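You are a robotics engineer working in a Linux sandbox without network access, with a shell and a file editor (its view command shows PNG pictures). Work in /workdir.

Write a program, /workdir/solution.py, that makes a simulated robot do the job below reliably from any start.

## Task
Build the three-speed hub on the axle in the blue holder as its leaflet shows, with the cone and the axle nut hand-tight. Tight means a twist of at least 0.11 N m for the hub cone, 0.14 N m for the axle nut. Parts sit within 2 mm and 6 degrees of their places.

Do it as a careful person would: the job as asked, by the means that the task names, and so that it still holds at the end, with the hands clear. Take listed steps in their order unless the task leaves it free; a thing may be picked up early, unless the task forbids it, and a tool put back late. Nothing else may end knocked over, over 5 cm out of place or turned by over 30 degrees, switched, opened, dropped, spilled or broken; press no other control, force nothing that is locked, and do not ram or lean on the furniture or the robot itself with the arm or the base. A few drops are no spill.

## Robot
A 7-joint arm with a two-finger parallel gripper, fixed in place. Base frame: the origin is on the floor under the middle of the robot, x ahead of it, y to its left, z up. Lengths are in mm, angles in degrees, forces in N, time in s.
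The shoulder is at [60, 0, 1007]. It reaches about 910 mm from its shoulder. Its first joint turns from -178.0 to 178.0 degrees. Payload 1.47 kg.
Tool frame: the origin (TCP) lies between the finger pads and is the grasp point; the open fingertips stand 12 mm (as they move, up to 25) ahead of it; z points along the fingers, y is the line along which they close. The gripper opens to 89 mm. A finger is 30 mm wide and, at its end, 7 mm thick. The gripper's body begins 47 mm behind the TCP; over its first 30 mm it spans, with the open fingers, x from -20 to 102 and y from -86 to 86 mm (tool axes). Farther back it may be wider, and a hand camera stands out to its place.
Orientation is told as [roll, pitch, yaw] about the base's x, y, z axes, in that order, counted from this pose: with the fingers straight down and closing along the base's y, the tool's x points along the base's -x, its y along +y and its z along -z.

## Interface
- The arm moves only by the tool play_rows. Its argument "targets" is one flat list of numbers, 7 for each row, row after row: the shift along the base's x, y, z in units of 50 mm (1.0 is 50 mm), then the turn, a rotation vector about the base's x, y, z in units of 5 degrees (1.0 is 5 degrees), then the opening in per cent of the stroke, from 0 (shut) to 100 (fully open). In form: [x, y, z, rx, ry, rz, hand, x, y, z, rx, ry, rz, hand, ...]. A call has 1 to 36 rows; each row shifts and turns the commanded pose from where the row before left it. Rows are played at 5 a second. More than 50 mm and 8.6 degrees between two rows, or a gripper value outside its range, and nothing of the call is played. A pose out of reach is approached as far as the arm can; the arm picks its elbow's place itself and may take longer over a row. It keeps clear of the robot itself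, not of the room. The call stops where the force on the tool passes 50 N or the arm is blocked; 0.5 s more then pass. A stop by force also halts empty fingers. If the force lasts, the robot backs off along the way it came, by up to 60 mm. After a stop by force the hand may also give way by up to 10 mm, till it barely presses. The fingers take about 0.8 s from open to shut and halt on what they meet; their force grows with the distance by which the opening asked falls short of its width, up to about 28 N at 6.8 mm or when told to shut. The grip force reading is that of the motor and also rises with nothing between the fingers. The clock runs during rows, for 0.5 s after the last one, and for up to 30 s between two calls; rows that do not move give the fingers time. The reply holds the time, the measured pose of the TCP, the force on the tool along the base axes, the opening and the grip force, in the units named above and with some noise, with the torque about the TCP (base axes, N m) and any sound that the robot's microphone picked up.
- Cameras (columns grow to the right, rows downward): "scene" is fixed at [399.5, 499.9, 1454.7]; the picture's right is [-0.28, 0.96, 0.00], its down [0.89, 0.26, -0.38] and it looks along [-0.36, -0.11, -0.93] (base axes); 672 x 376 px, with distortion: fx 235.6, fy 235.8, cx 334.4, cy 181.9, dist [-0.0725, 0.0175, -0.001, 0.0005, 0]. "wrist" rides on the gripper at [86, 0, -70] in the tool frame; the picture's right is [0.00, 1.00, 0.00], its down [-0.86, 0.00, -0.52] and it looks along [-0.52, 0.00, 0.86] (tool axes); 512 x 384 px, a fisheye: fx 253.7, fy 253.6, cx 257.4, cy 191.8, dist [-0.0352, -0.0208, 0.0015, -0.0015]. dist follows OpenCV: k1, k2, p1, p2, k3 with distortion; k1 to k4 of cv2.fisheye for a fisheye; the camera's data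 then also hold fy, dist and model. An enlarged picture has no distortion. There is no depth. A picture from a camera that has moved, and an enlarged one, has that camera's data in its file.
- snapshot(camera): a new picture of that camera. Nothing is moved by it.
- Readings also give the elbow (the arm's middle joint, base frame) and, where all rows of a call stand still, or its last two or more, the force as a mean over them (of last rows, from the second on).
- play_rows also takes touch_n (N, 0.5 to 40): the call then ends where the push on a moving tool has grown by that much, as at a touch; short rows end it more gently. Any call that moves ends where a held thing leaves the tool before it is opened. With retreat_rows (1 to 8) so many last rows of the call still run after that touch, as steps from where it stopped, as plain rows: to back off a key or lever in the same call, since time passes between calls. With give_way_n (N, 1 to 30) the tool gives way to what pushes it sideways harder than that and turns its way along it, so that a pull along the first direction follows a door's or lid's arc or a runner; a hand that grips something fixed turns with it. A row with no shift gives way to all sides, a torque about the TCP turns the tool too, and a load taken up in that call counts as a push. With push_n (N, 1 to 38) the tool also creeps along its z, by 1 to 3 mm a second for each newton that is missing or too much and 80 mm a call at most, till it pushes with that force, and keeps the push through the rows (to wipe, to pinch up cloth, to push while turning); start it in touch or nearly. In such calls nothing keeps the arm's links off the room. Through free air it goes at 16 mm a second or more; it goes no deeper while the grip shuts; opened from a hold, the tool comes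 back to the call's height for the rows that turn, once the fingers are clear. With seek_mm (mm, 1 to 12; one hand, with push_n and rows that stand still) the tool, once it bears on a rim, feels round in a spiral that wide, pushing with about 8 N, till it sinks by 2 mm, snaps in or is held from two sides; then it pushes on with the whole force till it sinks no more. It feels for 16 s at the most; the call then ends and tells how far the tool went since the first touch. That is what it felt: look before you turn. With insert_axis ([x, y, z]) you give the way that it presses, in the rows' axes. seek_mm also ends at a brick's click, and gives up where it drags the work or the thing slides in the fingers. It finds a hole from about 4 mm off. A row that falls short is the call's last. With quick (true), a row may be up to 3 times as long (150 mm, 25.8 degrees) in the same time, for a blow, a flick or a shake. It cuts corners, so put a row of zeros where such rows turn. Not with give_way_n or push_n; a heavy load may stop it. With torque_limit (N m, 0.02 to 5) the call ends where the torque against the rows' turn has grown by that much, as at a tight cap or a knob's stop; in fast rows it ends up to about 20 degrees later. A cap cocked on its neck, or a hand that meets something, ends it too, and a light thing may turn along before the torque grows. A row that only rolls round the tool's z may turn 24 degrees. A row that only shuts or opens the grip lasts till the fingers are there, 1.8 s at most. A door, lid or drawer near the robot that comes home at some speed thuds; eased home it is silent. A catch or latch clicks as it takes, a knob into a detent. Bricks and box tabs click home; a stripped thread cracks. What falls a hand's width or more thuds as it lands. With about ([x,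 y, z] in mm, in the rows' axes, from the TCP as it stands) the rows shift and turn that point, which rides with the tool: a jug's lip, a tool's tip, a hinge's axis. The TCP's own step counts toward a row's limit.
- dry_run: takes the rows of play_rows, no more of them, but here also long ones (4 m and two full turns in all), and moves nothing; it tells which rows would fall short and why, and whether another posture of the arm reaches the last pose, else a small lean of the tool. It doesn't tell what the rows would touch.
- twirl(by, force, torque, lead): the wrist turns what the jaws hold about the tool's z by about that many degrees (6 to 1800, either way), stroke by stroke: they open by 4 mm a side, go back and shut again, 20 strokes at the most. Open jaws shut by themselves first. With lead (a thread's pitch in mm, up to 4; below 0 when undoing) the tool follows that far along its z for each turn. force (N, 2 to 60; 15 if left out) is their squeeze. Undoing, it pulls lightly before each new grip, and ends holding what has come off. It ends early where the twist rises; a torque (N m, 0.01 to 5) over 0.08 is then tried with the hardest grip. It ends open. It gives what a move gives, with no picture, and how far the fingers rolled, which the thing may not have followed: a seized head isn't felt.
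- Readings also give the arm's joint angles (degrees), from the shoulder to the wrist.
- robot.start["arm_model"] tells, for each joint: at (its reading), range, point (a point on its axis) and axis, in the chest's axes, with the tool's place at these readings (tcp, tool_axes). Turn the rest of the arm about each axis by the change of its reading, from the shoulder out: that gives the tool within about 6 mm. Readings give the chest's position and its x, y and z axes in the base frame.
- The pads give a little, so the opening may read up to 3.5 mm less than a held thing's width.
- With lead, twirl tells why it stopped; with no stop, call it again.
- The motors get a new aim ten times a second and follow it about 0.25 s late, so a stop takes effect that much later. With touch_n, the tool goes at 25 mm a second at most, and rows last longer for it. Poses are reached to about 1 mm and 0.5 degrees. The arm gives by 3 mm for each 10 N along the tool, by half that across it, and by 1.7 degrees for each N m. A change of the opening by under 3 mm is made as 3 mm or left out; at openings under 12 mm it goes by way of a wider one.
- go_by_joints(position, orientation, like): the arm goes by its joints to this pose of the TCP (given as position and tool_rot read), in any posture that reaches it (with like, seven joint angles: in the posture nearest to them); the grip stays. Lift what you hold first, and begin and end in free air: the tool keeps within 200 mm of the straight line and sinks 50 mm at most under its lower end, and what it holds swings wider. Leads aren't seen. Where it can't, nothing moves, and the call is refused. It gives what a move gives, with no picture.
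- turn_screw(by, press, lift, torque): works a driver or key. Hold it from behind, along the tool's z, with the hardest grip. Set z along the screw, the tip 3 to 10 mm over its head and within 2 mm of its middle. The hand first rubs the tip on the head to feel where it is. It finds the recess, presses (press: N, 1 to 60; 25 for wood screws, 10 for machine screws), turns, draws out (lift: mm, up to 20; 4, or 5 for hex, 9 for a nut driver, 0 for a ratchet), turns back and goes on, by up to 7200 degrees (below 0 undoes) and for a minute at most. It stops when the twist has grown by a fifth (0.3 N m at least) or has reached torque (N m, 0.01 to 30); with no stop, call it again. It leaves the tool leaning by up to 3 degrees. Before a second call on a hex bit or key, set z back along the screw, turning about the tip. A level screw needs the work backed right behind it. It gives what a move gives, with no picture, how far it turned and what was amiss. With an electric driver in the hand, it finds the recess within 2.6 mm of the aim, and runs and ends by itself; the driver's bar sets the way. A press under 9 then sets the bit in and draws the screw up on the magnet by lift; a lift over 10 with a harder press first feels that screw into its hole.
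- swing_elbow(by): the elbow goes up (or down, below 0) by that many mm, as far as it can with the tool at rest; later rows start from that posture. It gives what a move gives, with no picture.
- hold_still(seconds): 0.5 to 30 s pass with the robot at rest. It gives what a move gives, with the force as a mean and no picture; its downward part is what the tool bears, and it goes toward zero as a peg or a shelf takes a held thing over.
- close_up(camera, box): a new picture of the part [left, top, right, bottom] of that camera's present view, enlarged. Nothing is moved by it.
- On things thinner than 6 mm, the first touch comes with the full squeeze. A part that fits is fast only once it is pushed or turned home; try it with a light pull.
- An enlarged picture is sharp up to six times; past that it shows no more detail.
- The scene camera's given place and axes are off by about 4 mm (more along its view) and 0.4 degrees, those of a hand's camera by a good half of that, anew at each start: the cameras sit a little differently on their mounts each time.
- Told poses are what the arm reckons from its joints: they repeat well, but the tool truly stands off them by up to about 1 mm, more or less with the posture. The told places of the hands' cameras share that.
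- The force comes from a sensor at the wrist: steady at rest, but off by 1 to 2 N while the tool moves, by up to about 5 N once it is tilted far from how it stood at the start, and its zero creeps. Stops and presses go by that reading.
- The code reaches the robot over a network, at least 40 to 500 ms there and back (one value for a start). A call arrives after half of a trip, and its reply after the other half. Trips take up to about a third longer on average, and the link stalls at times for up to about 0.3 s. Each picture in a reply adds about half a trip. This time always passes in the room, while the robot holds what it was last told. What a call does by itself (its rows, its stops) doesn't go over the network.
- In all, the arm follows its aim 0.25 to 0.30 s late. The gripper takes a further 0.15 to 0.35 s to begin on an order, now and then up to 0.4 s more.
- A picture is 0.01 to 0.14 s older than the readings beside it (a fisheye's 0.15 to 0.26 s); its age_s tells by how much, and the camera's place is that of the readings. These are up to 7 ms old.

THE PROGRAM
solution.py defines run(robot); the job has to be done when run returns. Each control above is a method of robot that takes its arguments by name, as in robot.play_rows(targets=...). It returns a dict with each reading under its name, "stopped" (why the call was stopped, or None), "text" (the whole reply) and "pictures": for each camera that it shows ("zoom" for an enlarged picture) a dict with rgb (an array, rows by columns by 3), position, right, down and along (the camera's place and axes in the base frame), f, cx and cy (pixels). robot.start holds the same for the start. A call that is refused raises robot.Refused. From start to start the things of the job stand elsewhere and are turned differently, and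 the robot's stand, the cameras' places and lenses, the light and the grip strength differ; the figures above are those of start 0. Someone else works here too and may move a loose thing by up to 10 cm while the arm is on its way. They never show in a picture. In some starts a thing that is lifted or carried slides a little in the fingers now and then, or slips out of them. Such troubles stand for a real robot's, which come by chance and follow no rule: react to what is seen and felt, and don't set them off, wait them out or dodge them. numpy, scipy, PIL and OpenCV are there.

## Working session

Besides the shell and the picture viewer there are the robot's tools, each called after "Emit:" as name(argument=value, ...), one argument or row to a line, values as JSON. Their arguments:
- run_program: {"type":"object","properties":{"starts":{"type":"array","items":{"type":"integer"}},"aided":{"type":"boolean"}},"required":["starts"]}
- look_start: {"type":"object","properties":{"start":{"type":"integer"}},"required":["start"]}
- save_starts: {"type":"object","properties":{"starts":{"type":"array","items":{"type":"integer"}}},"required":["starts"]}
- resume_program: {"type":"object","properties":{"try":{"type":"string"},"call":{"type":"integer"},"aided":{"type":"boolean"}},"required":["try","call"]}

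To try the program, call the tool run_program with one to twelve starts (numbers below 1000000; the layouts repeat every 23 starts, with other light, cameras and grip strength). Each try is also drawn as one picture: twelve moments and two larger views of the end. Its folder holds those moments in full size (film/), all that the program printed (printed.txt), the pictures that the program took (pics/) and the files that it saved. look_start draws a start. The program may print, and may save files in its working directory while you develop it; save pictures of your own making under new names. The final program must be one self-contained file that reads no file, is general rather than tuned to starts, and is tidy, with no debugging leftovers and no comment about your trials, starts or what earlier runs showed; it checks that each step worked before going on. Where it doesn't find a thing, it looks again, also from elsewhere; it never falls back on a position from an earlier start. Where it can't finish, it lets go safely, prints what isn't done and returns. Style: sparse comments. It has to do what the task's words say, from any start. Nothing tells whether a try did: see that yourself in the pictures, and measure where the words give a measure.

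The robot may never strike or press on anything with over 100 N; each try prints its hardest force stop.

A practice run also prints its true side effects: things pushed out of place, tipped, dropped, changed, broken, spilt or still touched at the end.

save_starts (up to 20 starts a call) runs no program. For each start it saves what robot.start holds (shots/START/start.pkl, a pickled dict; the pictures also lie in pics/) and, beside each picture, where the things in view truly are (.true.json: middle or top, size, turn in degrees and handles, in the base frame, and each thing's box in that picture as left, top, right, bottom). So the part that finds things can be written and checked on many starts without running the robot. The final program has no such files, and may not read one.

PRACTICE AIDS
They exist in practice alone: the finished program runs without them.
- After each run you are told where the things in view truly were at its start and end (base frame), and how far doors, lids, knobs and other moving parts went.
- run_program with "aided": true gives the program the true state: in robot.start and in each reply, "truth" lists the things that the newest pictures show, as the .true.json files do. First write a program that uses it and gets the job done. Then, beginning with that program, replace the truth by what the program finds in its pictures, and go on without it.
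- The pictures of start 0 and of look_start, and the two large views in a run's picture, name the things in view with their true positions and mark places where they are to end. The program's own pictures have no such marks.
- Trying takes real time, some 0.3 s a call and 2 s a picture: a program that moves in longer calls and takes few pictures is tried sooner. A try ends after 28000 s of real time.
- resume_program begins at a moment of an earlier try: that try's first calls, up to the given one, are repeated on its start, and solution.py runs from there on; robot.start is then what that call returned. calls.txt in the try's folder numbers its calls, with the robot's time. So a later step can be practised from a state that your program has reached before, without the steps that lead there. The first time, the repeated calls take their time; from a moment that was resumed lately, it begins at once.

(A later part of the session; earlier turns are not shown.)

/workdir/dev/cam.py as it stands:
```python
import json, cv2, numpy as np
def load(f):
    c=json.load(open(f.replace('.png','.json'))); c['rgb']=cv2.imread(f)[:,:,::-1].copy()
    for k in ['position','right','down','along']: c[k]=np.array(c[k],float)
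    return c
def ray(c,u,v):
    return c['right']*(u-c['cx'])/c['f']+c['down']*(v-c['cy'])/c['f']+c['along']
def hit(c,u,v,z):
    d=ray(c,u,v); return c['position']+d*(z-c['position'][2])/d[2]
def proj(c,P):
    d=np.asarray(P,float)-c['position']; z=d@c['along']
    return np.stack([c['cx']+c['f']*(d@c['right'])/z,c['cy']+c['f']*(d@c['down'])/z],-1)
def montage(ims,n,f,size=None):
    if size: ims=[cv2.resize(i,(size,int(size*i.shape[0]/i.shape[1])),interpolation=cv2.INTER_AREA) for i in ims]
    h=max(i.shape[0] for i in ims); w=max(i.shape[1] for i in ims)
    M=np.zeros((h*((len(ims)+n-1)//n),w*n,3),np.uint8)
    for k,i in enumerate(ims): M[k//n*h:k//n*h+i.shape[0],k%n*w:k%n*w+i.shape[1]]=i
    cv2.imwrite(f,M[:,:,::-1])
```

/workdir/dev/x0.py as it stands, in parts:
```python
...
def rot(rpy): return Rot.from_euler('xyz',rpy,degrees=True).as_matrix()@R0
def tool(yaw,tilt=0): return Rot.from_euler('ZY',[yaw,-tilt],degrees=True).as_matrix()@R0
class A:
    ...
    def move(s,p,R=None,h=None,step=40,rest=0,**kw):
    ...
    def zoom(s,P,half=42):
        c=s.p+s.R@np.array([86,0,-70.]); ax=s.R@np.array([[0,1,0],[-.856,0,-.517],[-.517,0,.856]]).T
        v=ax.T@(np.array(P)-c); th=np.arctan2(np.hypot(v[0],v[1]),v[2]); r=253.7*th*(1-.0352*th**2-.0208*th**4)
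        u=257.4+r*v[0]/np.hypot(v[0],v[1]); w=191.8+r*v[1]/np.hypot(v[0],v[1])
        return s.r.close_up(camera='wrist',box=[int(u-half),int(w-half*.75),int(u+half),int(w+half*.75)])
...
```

View /tmp/a.png

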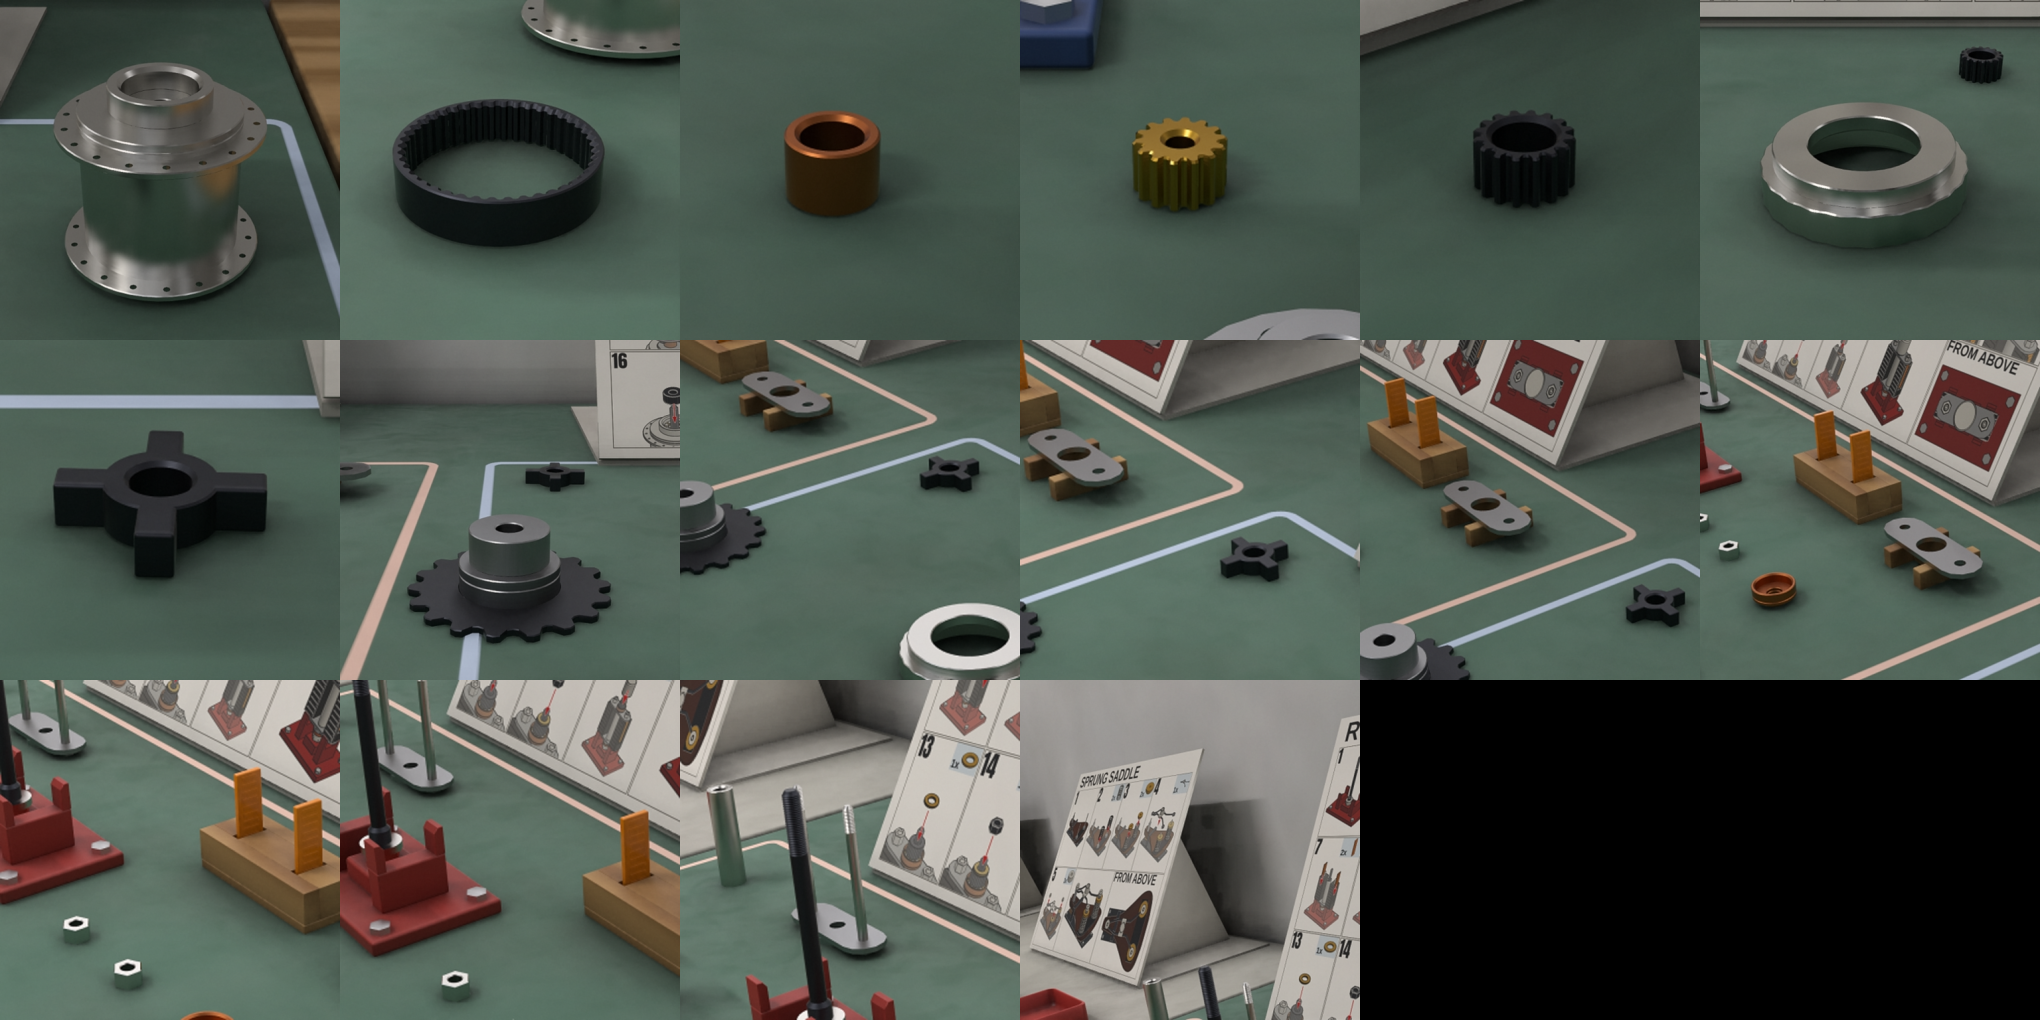

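View /tmp/b.png

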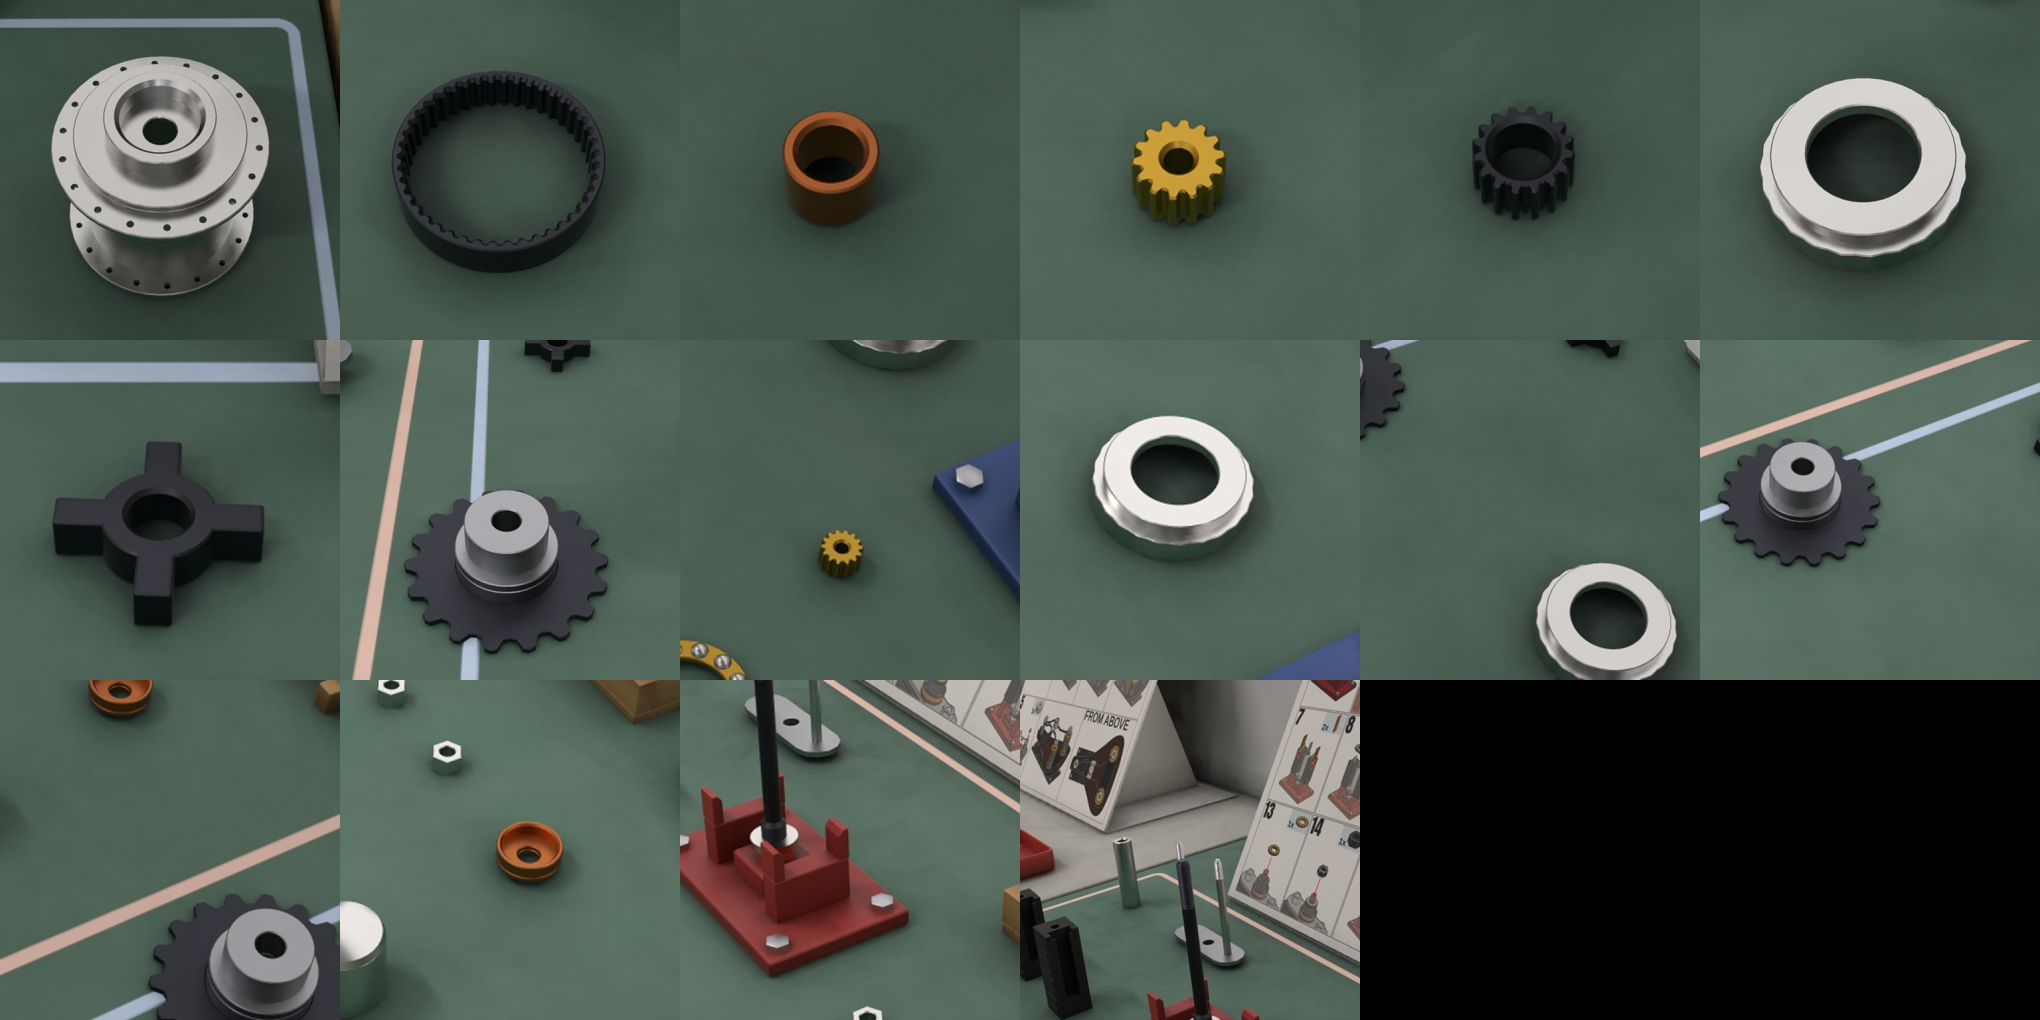

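View /tmp/c.png

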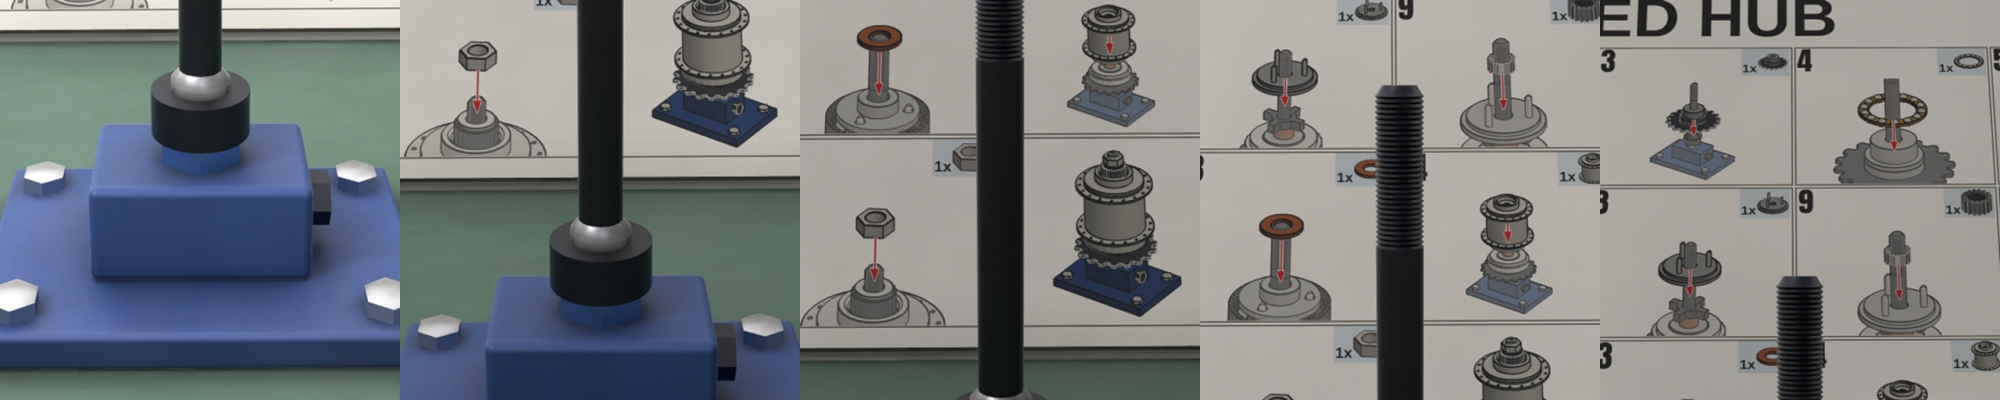

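```bash
cd /workdir; cat dev/x0.py > solution.py; cat >> solution.py <<'E'
def run(robot):
    a=A(robot); L=open('log.txt','w')
    def lg(tag):
        r=a.last; print(tag,r['time'],'err',np.round(np.array(r['position'])-a.p,1),np.round(Rot.from_matrix(rot(r['tool_rot'])@a.R.T).as_rotvec(degrees=True),2),r['force'],r['grip_width'],r['grip_force'],r['joint angles'],r['stopped'],file=L,flush=True)
    P=[(t['centre'],t['size'][0]) for t in robot.start['truth']]
    P=[p for i,p in enumerate(P) if i not in (9,10,15)]+[([352,265,760],20),([398,36,747],23),([338,-52,744],20)]
    P=[p for p in P if p[0][0]<420]
    P.sort(key=lambda p:p[0][1])
    a.move([450,200,1050],tool(0)); lg('m')
    for k in range(3): a.move(a.p); lg('rest')
    def up(): a.move([a.p[0],a.p[1],960])
    def go(p,dist,yaw,tilt):
        R=tool(yaw,tilt); al=R@np.array([-.517,0.001,.856]); q=np.array(p)-al*dist-R@np.array([86,0,-70.])
        a.move(q,R); lg('m'); a.move(q,R,rest=3); lg('r')
    a.move([380,100,960],tool(-90))
    for p,s in P:
        d=200
        go(p,d,-90,30); a.zoom(p,max(30,s*.8*254/d))
        go(p,d,-90,0); a.zoom(p,max(30,s*.8*254/d))
    up()
    c=robot.start['pictures']['scene']
    q=c['position']+c['along']*420; q[2]=1250
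    az=np.degrees(np.arctan2(c['along'][1],c['along'][0]))
    def sz():
        d=a.p+a.R@np.array([20,0,-60])-c['position']; z=d@c['along']; u=c['cx']+c['f']*(d@c['right'])/z; v=c['cy']+c['f']*(d@c['down'])/z
        robot.close_up(camera='scene',box=[int(u-70),int(v-70),int(u+70),int(v+70)]); robot.snapshot(camera='wrist'); print(a.last['position'],a.last['tool_rot'],a.last['grip_width'],file=L)
    for yaw,h in [(az,100),(az,50),(az,0),(az-90,0),(az-90,100),(az-180,25)]:
        a.move(q,tool(yaw,(20 if yaw==az-180 else -20 if yaw==az else 0)),h=h,rest=6); lg('g'); sz()
E
```

```text
(no output)
```

Emit:
run_program(
  starts=[6],
  aided=true,
)

```text
start 6: the program ran to its end; ended at 106 s after 72 calls; force stops 0; side effects: none; picture: runs/007_start6/film.png
truly, at the start (base frame, mm): small ball cage middle [362.0, 403.0, 761.0], turned -94.0 degrees; sprocket driver middle [494.0, 493.0, 753.0], turned 12.0 degrees; large ball cage middle [386.0, 193.0, 743.0], turned -82.0 degrees; ball ring middle [539.0, 315.0, 747.0], turned 139.0 degrees; clutch sleeve middle [483.0, 54.0, 745.0], turned 73.0 degrees; sliding clutch middle [636.0, 466.0, 744.0], turned -93.0 degrees; planet carrier middle [385.0, 478.0, 751.0], turned 64.0 degrees; sun gear middle [619.0, 271.0, 744.0], turned -4.0 degrees; planet gear middle [465.0, 121.0, 744.0], turned -59.0 degrees; planet gear middle [459.0, 219.0, 744.0], turned -132.0 degrees; planet gear middle [332.0, 104.0, 744.0], turned -125.0 degrees; gear ring middle [468.0, -28.0, 746.0], turned 75.0 degrees; carrier cover middle [408.0, 103.0, 745.0], turned -130.0 degrees; thrust washer middle [355.0, 311.0, 760.0], turned -94.0 degrees; hub shell middle [576.0, -72.0, 774.0], turned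 -136.0 degrees; small ball cage middle [358.0, 357.0, 761.0], turned -94.0 degrees
truly, at the end (base frame, mm): small ball cage middle [362.0, 403.0, 761.0], turned -94.0 degrees; sprocket driver middle [494.0, 493.0, 753.0], turned 12.0 degrees; large ball cage middle [386.0, 193.0, 743.0], turned -82.0 degrees; ball ring middle [539.0, 315.0, 747.0], turned 139.0 degrees; clutch sleeve middle [483.0, 54.0, 745.0], turned 73.0 degrees; sliding clutch middle [636.0, 466.0, 744.0], turned -93.0 degrees; planet carrier middle [385.0, 478.0, 751.0], turned 64.0 degrees; sun gear middle [619.0, 271.0, 744.0], turned -4.0 degrees; planet gear middle [465.0, 121.0, 744.0], turned -59.0 degrees; planet gear middle [459.0, 219.0, 744.0], turned -132.0 degrees; planet gear middle [332.0, 104.0, 744.0], turned -125.0 degrees; gear ring middle [468.0, -28.0, 746.0], turned 75.0 degrees; carrier cover middle [408.0, 103.0, 745.0], turned -130.0 degrees; thrust washer middle [355.0, 311.0, 760.0], turned -94.0 degrees; hub shell middle [576.0, -72.0, 774.0], turned -136.0 degrees; small ball cage middle [358.0, 357.0, 761.0], turned -94.0 degrees
```

```bash
cd /workdir/dev; cut -c1-100 ../runs/007_start6/log.txt | sed -n '1,20p;40,60p'; python3 -c "
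from cam import *
import glob
f=sorted(glob.glob('../runs/007_start6/pics/*zoom.png'))
C=[load(x) for x in f]
print([(x[-12:-9]) for x,c in zip(f,C)])
montage([c['rgb'][::-1,::-1] for c in C[0:20:2]+C[1:20:2]],5,'/tmp/a.png',340)
montage([c['rgb'] for c in C[20:]],3,'/tmp/b.png',560)
montage([load(x)['rgb'] for x in sorted(glob.glob('../runs/007_start6/pics/*wrist.png'))[1:4]],3,'/tmp/c.png')
"
```

```text
m 2.7 err [ 0.2 -1.1  0. ] [-0.1  0.1  0.1] [-0.2, 0.2, -0.2] 88.8 0.1 [98.3, -19.3, -61.7, 111.3, -
rest 3.8 err [ 0.3 -1.1  0.1] [-0.1  0.1  0.1] [-0.1, 0.4, -0.3] 88.8 0.1 [98.3, -19.3, -61.7, 111.3
rest 5.0 err [ 0.3 -1.1  0.1] [-0.1  0.1  0.1] [-0.3, 0.4, -0.2] 88.8 0.1 [98.3, -19.3, -61.7, 111.3
rest 6.1 err [ 0.3 -1.1  0.1] [-0.1  0.1  0.1] [-0.1, 0.0, -0.2] 88.8 0.1 [98.3, -19.3, -61.7, 111.3
m 12.1 err [ 1.4 -0.1 -0. ] [-0.1  0.   0. ] [0.3, 0.4, 0.4] 88.8 0.0 [54.6, -14.6, -33.9, 157.3, -4
r 13.8 err [1.4 0.2 0.5] [ 0.   -0.09  0.15] [-0.2, 0.0, 0.6] 88.8 0.0 [54.7, -14.8, -33.9, 157.3, -
m 16.1 err [ 1.  -0.3  0.1] [ 0.4 -0.1  0.3] [0.2, 0.2, 0.3] 88.8 0.0 [43.6, -41.7, -55.2, 161.3, -4
r 17.8 err [ 1.2 -0.1  0.1] [0.2 0.  0.3] [0.4, 0.2, 0.3] 88.8 0.0 [43.6, -41.5, -55.0, 161.3, -41.9
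m 20.2 err [0.6 0.9 0.2] [-0.2   0.09  0.05] [-0.1, 0.5, 0.3] 88.8 0.1 [68.4, 4.7, -37.7, 139.3, -27
r 21.9 err [1.1 0.3 0.3] [-0.1  0.   0. ] [0.2, -0.2, 0.4] 88.8 0.1 [68.4, 4.6, -37.8, 139.4, -27.7,
m 24.3 err [1.2 0.4 0.3] [-0.1 -0.1  0.1] [0.2, 0.3, 0.4] 88.8 0.0 [60.7, -20.9, -53.0, 151.5, -24.4
r 26.0 err [1.  0.1 0.5] [-0.1 -0.1  0.1] [0.4, 0.0, 0.1] 88.8 0.1 [60.6, -21.1, -53.0, 151.5, -24.5
m 29.1 err [ 1.2 -1.2  0.1] [-0.    0.17  0.2 ] [-0.4, 0.4, 0.7] 88.8 0.1 [72.6, 13.7, -35.8, 129.8,
r 31.6 err [ 1.1  0.1 -0. ] [-0.    0.09  0.25] [0.0, 0.4, 0.2] 88.8 0.2 [72.7, 13.8, -35.6, 129.7, 
m 33.9 err [ 0.5 -0.1  0.3] [ 0.3 -0.2  0.2] [0.7, -0.3, 0.1] 88.8 0.1 [63.2, -11.1, -44.8, 147.5, -
r 35.6 err [0.7 0.  0.3] [ 0.1 -0.1  0.2] [0.6, 0.2, 0.3] 88.8 0.1 [63.2, -11.0, -44.7, 147.5, -11.7
m 37.9 err [ 0.2 -0.3 -0.3] [-0.3  -0.09 -0.25] [0.2, 0.7, 0.7] 88.8 0.0 [78.1, 22.1, -31.7, 118.6, 
r 39.5 err [ 0.3 -0.3 -0.1] [-0.1  -0.09 -0.15] [-0.2, 0.1, 0.9] 88.8 0.0 [78.0, 21.9, -31.7, 118.7,
m 41.9 err [ 0.7 -0.5 -0.2] [-0.1 -0.4  0.2] [0.2, 0.2, 0.4] 88.8 0.0 [69.7, -5.1, -37.0, 144.0, -5.
r 43.6 err [ 0.9 -0.3 -0.1] [-0.2 -0.4  0.2] [0.4, 0.2, 0.4] 88.8 0.0 [69.7, -5.0, -36.9, 143.9, -5.
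[327.3, 469.9, 1231.3] [-0.7, 22.6, -35.6] 44.0
g 91.3 err [  3.6 -17.7 -18.7] [ 0.88  2.53 -4.65] [0.2, 0.0, -0.2] 0.0 22.5 [50.9, 37.0, -10.2, 21.
[327.3, 469.9, 1231.3] [-0.7, 22.6, -35.6] 0.0
g 96.9 err [  3.1 -18.4 -19.6] [ 2.2  -2.33 -2.82] [0.3, 0.4, -0.3] 0.0 22.1 [68.5, 32.1, -22.2, 27.
[326.8, 469.2, 1230.4] [0.8, 3.1, -123.5] 0.0
g 101.4 err [  3.1 -18.4 -19.6] [ 2.2  -2.33 -2.82] [0.2, 0.2, -0.4] 88.3 0.1 [68.5, 32.1, -22.2, 27
[326.8, 469.2, 1230.4] [0.8, 3.1, -123.5] 88.3
g 104.5 err [  2.6 -19.9 -21. ] [  4.61 -24.16  82.36] [0.1, 0.1, -0.5] 22.1 0.1 [65.9, 35.5, -21.1,
[326.3, 467.7, 1229.0] [0.1, 2.5, -127.2] 22.1
['010', '014', '017', '021', '025', '028', '032', '036', '039', '043', '047', '050', '054', '058', '061', '065', '069', '072', '076', '080', '083', '087']
```

View /tmp/a.png

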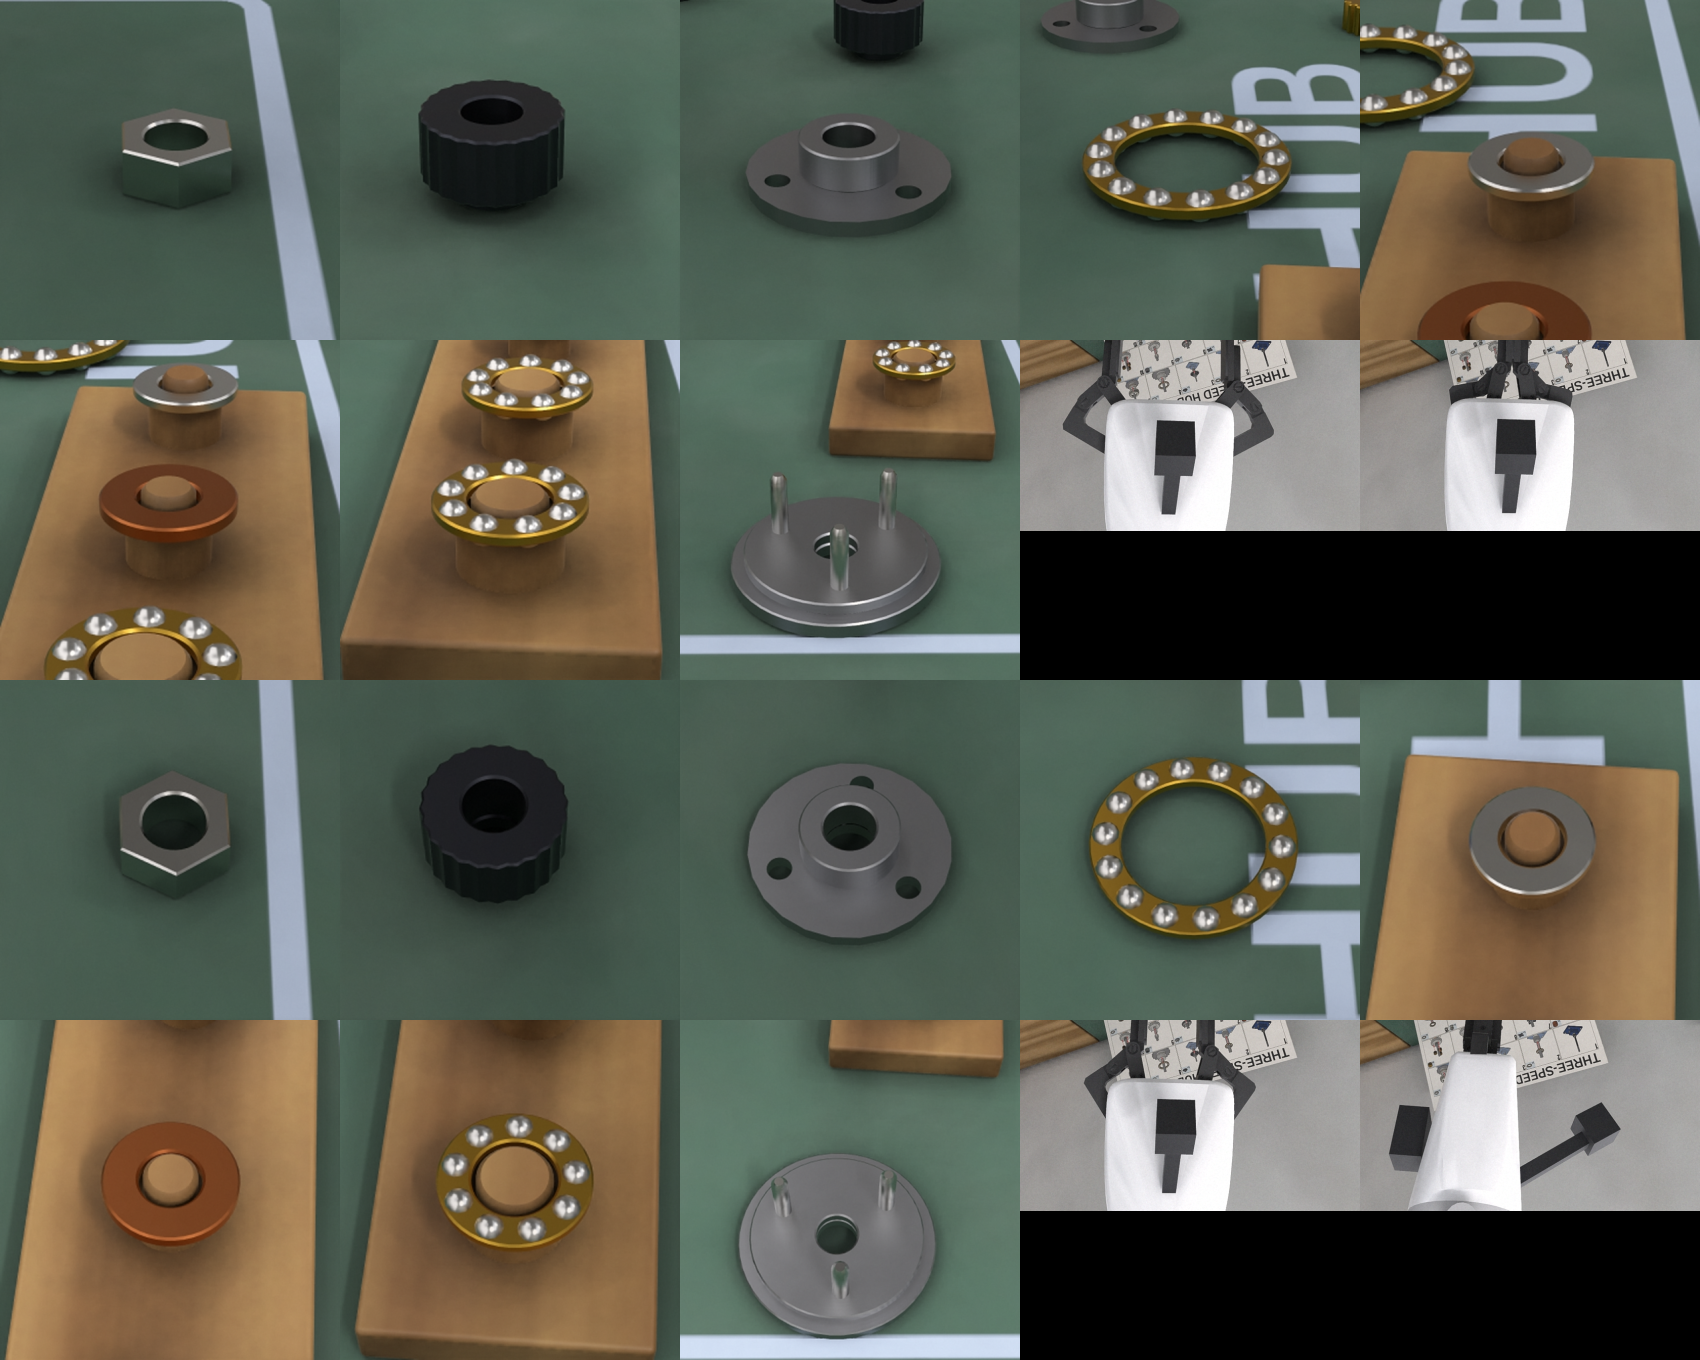

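View /tmp/b.png

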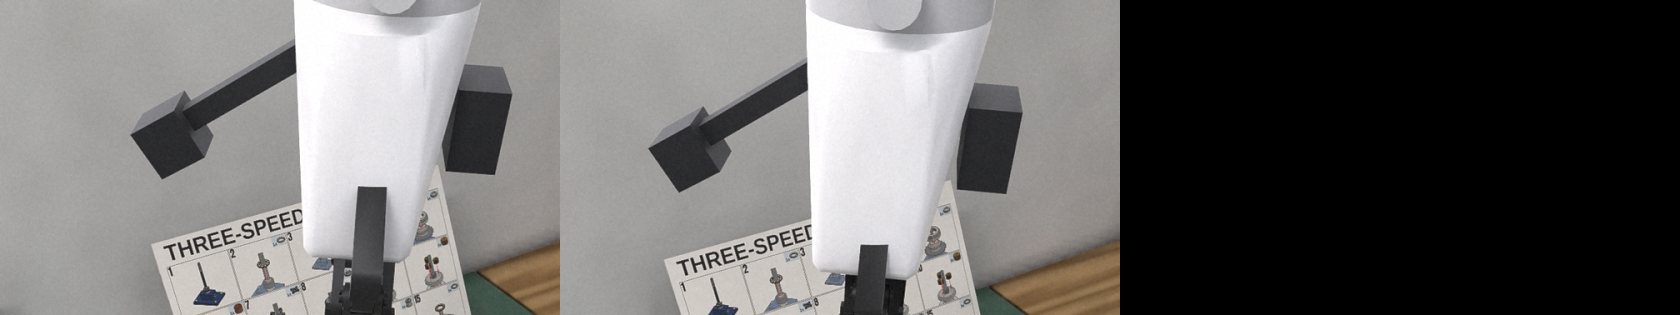

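```bash
cd /workdir/dev; cat > /tmp/h.py <<'E'
import pickle, numpy as np, cv2, sys
sys.path.insert(0,'/workdir/dev')
from cam import montage
def project(c,P):
    d=P-c['position']; x=d@c['right']; y=d@c['down']; z=d@c['along']
    k=c['dist']
    if c['model']=='fisheye':
        r=np.hypot(x,y)+1e-9; t=np.arctan2(r,z); s=t*(1+k[0]*t**2+k[1]*t**4+k[2]*t**6+k[3]*t**8)/r
        u,v,ok=x*s,y*s,t<1.05
    else:
        x=x/np.maximum(z,1e-3);y=y/np.maximum(z,1e-3); r2=x*x+y*y; s=1+k[0]*r2+k[1]*r2**2
        u,v,ok=x*s+2*k[2]*x*y+k[3]*(r2+2*x*x),y*s+k[2]*(r2+2*y*y)+2*k[3]*x*y,r2<4
    return np.where(ok,c['cx']+c['f']*u,-9).astype('f'),np.where(ok,c['cy']+c['fy']*v,-9).astype('f')
X,Y=np.meshgrid(np.arange(-200,1000,3.),np.arange(-900,1000,3.),indexing='ij')
P=np.dstack([X,Y,X*0+750])
for i in range(23):
    s=pickle.load(open(f'../shots/{i}/start.pkl','rb')); out=[]
    for n in ['wrist','scene']:
        c=s['pictures'][n]; o=cv2.remap(c['rgb'],*project(c,P),cv2.INTER_LINEAR).astype(float)+3
        r,g,b=o.transpose(2,0,1)
        blue=(b>1.35*r)&(b>1.15*g); green=(g>1.1*r)&(g>1.05*b)
        blue=cv2.morphologyEx(blue.astype('u1'),cv2.MORPH_CLOSE,np.ones((5,5)))
        k,l,st,ce=cv2.connectedComponentsWithStats(blue)
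        for j in range(1,k):
            if st[j,4]*9<1500: continue
            m=(l==j).astype('u1'); ring=cv2.dilate(m,np.ones((21,21)))-cv2.dilate(m,np.ones((7,7)))
            if green[ring>0].mean()<.4: continue
            (cy,cx),(w,h),a=cv2.minAreaRect(np.argwhere(m)[:,::-1].astype('f'))
            p=np.array([cx*3-200,cy*3-900]); out.append((n,p.round().tolist(),round(w*3),round(h*3),round(a),'r',round(np.hypot(p[0]-60,p[1]))))
    print(i,out)
E
python3 /tmp/h.py
```

```text
0 [('wrist', [583.0, 333.0], 72, 90, 90, 'r', 620), ('scene', [586.0, 334.0], 66, 93, 90, 'r', 623)]
1 [('wrist', [356.0, 478.0], 70, 93, 45, 'r', 562), ('scene', [360.0, 481.0], 64, 95, 45, 'r', 567)]
2 [('wrist', [708.0, 51.0], 70, 95, 45, 'r', 650), ('scene', [709.0, 51.0], 64, 93, 45, 'r', 651)]
3 [('wrist', [582.0, 186.0], 69, 96, 90, 'r', 554), ('scene', [596.0, 184.0], 69, 93, 90, 'r', 567)]
4 [('wrist', [348.0, 474.0], 70, 95, 45, 'r', 554), ('scene', [363.0, 476.0], 66, 93, 45, 'r', 565)]
5 [('wrist', [584.0, 182.0], 75, 93, 90, 'r', 555), ('scene', [589.0, 182.0], 66, 99, 90, 'r', 559)]
6 [('wrist', [538.0, 184.0], 72, 93, 90, 'r', 512), ('scene', [535.0, 189.0], 72, 96, 90, 'r', 511)]
7 [('wrist', [588.0, 332.0], 63, 93, 90, 'r', 623), ('scene', [590.0, 333.0], 69, 96, 90, 'r', 626)]
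8 [('wrist', [511.0, -258.0], 93, 81, 45, 'r', 520), ('scene', [522.0, -244.0], 95, 76, 45, 'r', 523)]
9 [('wrist', [546.0, -214.0], 93, 68, 45, 'r', 531), ('scene', [549.0, -214.0], 98, 64, 45, 'r', 534)]
10 [('wrist', [546.0, -219.0], 95, 78, 45, 'r', 533), ('scene', [544.0, -211.0], 95, 66, 45, 'r', 528)]
11 [('wrist', [590.0, 186.0], 75, 90, 90, 'r', 562), ('scene', [584.0, 204.0], 69, 96, 90, 'r', 563)]
12 [('wrist', [636.0, 280.0], 69, 99, 90, 'r', 640), ('scene', [640.0, 284.0], 66, 93, 90, 'r', 646)]
13 [('wrist', [637.0, 182.0], 66, 93, 90, 'r', 605), ('scene', [632.0, 180.0], 69, 96, 90, 'r', 600)]
14 [('wrist', [334.0, -537.0], 96, 66, 90, 'r', 603), ('scene', [336.0, -537.0], 93, 66, 90, 'r', 604)]
15 [('wrist', [570.0, 258.0], 73, 96, 47, 'r', 571), ('scene', [572.0, 262.0], 66, 98, 45, 'r', 575)]
16 [('wrist', [425.0, 333.0], 66, 95, 45, 'r', 494), ('scene', [427.0, 338.0], 66, 95, 45, 'r', 499)]
17 [('wrist', [330.0, -536.0], 93, 69, 90, 'r', 599), ('scene', [324.0, -538.0], 93, 63, 90, 'r', 600)]
18 [('scene', [638.0, 131.0], 64, 95, 45, 'r', 592)]
19 [('wrist', [579.0, -178.0], 91, 68, 45, 'r', 549), ('scene', [582.0, -178.0], 95, 64, 45, 'r', 552)]
20 [('wrist', [541.0, 34.0], 78, 93, 90, 'r', 482), ('scene', [538.0, 45.0], 66, 96, 90, 'r', 480)]
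21 [('wrist', [581.0, -179.0], 95, 72, 45, 'r', 551), ('scene', [576.0, -184.0], 98, 64, 45, 'r', 548)]
22 [('wrist', [639.0, 124.0], 68, 104, 45, 'r', 592), ('scene', [641.0, 125.0], 68, 108, 45, 'r', 594)]
```

```bash
cd /workdir; cat dev/x0.py > solution.py; cat >> solution.py <<'E'
def run(robot):
    a=A(robot); L=open('log.txt','w')
    def lg(tag):
        r=a.last; print(tag,r['time'],r['position'],'err',np.round(np.array(r['position'])-a.p,1),r['tool_rot'],r['force'],r['grip_width'],r['stopped'],file=L,flush=True)
    def sync(): a.p=np.array(a.last['position'])
    a.last=robot.go_by_joints(position=[400,420,1090],orientation=[0,0,-120],like=[50,0,0,90,0,90,0]); sync(); a.R=tool(-120); print(a.last['text'],file=L)
    c=robot.start['pictures']['scene']
    def sz():
        d=a.p+a.R@np.array([10,0,-80])-c['position']; z=d@c['along']; u=c['cx']+c['f']*(d@c['right'])/z; v=c['cy']+c['f']*(d@c['down'])/z
        robot.close_up(camera='scene',box=[int(u-70),int(v-62),int(u+70),int(v+62)]); lg('pic')
    d=a.p+[0,0,60]-c['position']; d/=np.linalg.norm(d)
    y=d; x=np.cross(y,[0,0,-1]); x/=np.linalg.norm(x); Rs=np.array([x,y,np.cross(x,y)]).T
    for h in (100,15):
        a.move(a.p,Rs,h=h,rest=6); sz()
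    Rf=Rs@Rot.from_euler('z',90,degrees=True).as_matrix()
    for h in (15,40,70,100):
        a.move(a.p,Rf,h=h,rest=6); sz()
    a.move([450,380,950],tool(180),rest=2); lg('m')
    a.move([450,380,800],rest=2); lg('m')
    for ax in range(3):
        for st in [.2]*5+[-.2]*7+[.5,-.5,1,-1]:
            p=a.p.copy(); p[ax]+=st; a.move(p); lg(f's{ax} {st}')
    for h in (100,85,65,45,25,12,0):
        a.move([450,380,775],h=h,rest=4); lg('pre')
        a.move([450,380,745],step=1,touch_n=3); lg('touch'); t=a.last['text']; sync()
        a.move(a.p,rest=3); lg('after')
        a.move(a.p+[0,0,10]); lg('up10'); sync()
    print(t,file=L)
    a.move([450,380,950]); a.move([539,186.6,950])
    for h in (70,45,30,20):
        a.move([539,186.6,890],h=h,rest=4,touch_n=5); lg('pre')
        a.move([539,186.6,830],step=2,touch_n=3); lg('palm'); sync()
        a.move(a.p+[0,0,10]); lg('up10'); sync()
    a.move([539,186.6,950])
    print(robot.dry_run(targets=[8,0,0,0,0,0,50])['text'],file=L)
E
```

```text
(no output)
```

Emit:
run_program(
  starts=[6],
)

```text
start 6: the program ran to its end; ended at 199 s after 107 calls; force stops 0; side effects: none; picture: runs/008_start6/film.png
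truly, at the start (base frame, mm): small ball cage middle [362.0, 403.0, 761.0], turned -94.0 degrees; sprocket driver middle [494.0, 493.0, 753.0], turned 12.0 degrees; large ball cage middle [386.0, 193.0, 743.0], turned -82.0 degrees; ball ring middle [539.0, 315.0, 747.0], turned 139.0 degrees; clutch sleeve middle [483.0, 54.0, 745.0], turned 73.0 degrees; sliding clutch middle [636.0, 466.0, 744.0], turned -93.0 degrees; planet carrier middle [385.0, 478.0, 751.0], turned 64.0 degrees; sun gear middle [619.0, 271.0, 744.0], turned -4.0 degrees; planet gear middle [465.0, 121.0, 744.0], turned -59.0 degrees; planet gear middle [459.0, 219.0, 744.0], turned -132.0 degrees; planet gear middle [332.0, 104.0, 744.0], turned -125.0 degrees; gear ring middle [468.0, -28.0, 746.0], turned 75.0 degrees; carrier cover middle [408.0, 103.0, 745.0], turned -130.0 degrees; thrust washer middle [355.0, 311.0, 760.0], turned -94.0 degrees; hub shell middle [576.0, -72.0, 774.0], turned -136.0 degrees; small ball cage middle [358.0, 357.0, 761.0], turned -94.0 degrees
truly, at the end (base frame, mm): small ball cage middle [362.0, 403.0, 761.0], turned -94.0 degrees; sprocket driver middle [494.0, 493.0, 753.0], turned 12.0 degrees; large ball cage middle [386.0, 193.0, 743.0], turned -82.0 degrees; ball ring middle [539.0, 315.0, 747.0], turned 139.0 degrees; clutch sleeve middle [483.0, 54.0, 745.0], turned 73.0 degrees; sliding clutch middle [636.0, 466.0, 744.0], turned -93.0 degrees; planet carrier middle [385.0, 478.0, 751.0], turned 64.0 degrees; sun gear middle [619.0, 271.0, 744.0], turned -4.0 degrees; planet gear middle [465.0, 121.0, 744.0], turned -59.0 degrees; planet gear middle [459.0, 219.0, 744.0], turned -132.0 degrees; planet gear middle [332.0, 104.0, 744.0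], turned -125.0 degrees; gear ring middle [468.0, -28.0, 746.0], turned 75.0 degrees; carrier cover middle [408.0, 103.0, 745.0], turned -130.0 degrees; thrust washer middle [355.0, 311.0, 760.0], turned -94.0 degrees; hub shell middle [576.0, -72.0, 774.0], turned -136.0 degrees; small ball cage middle [358.0, 357.0, 761.0], turned -94.0 degrees
```

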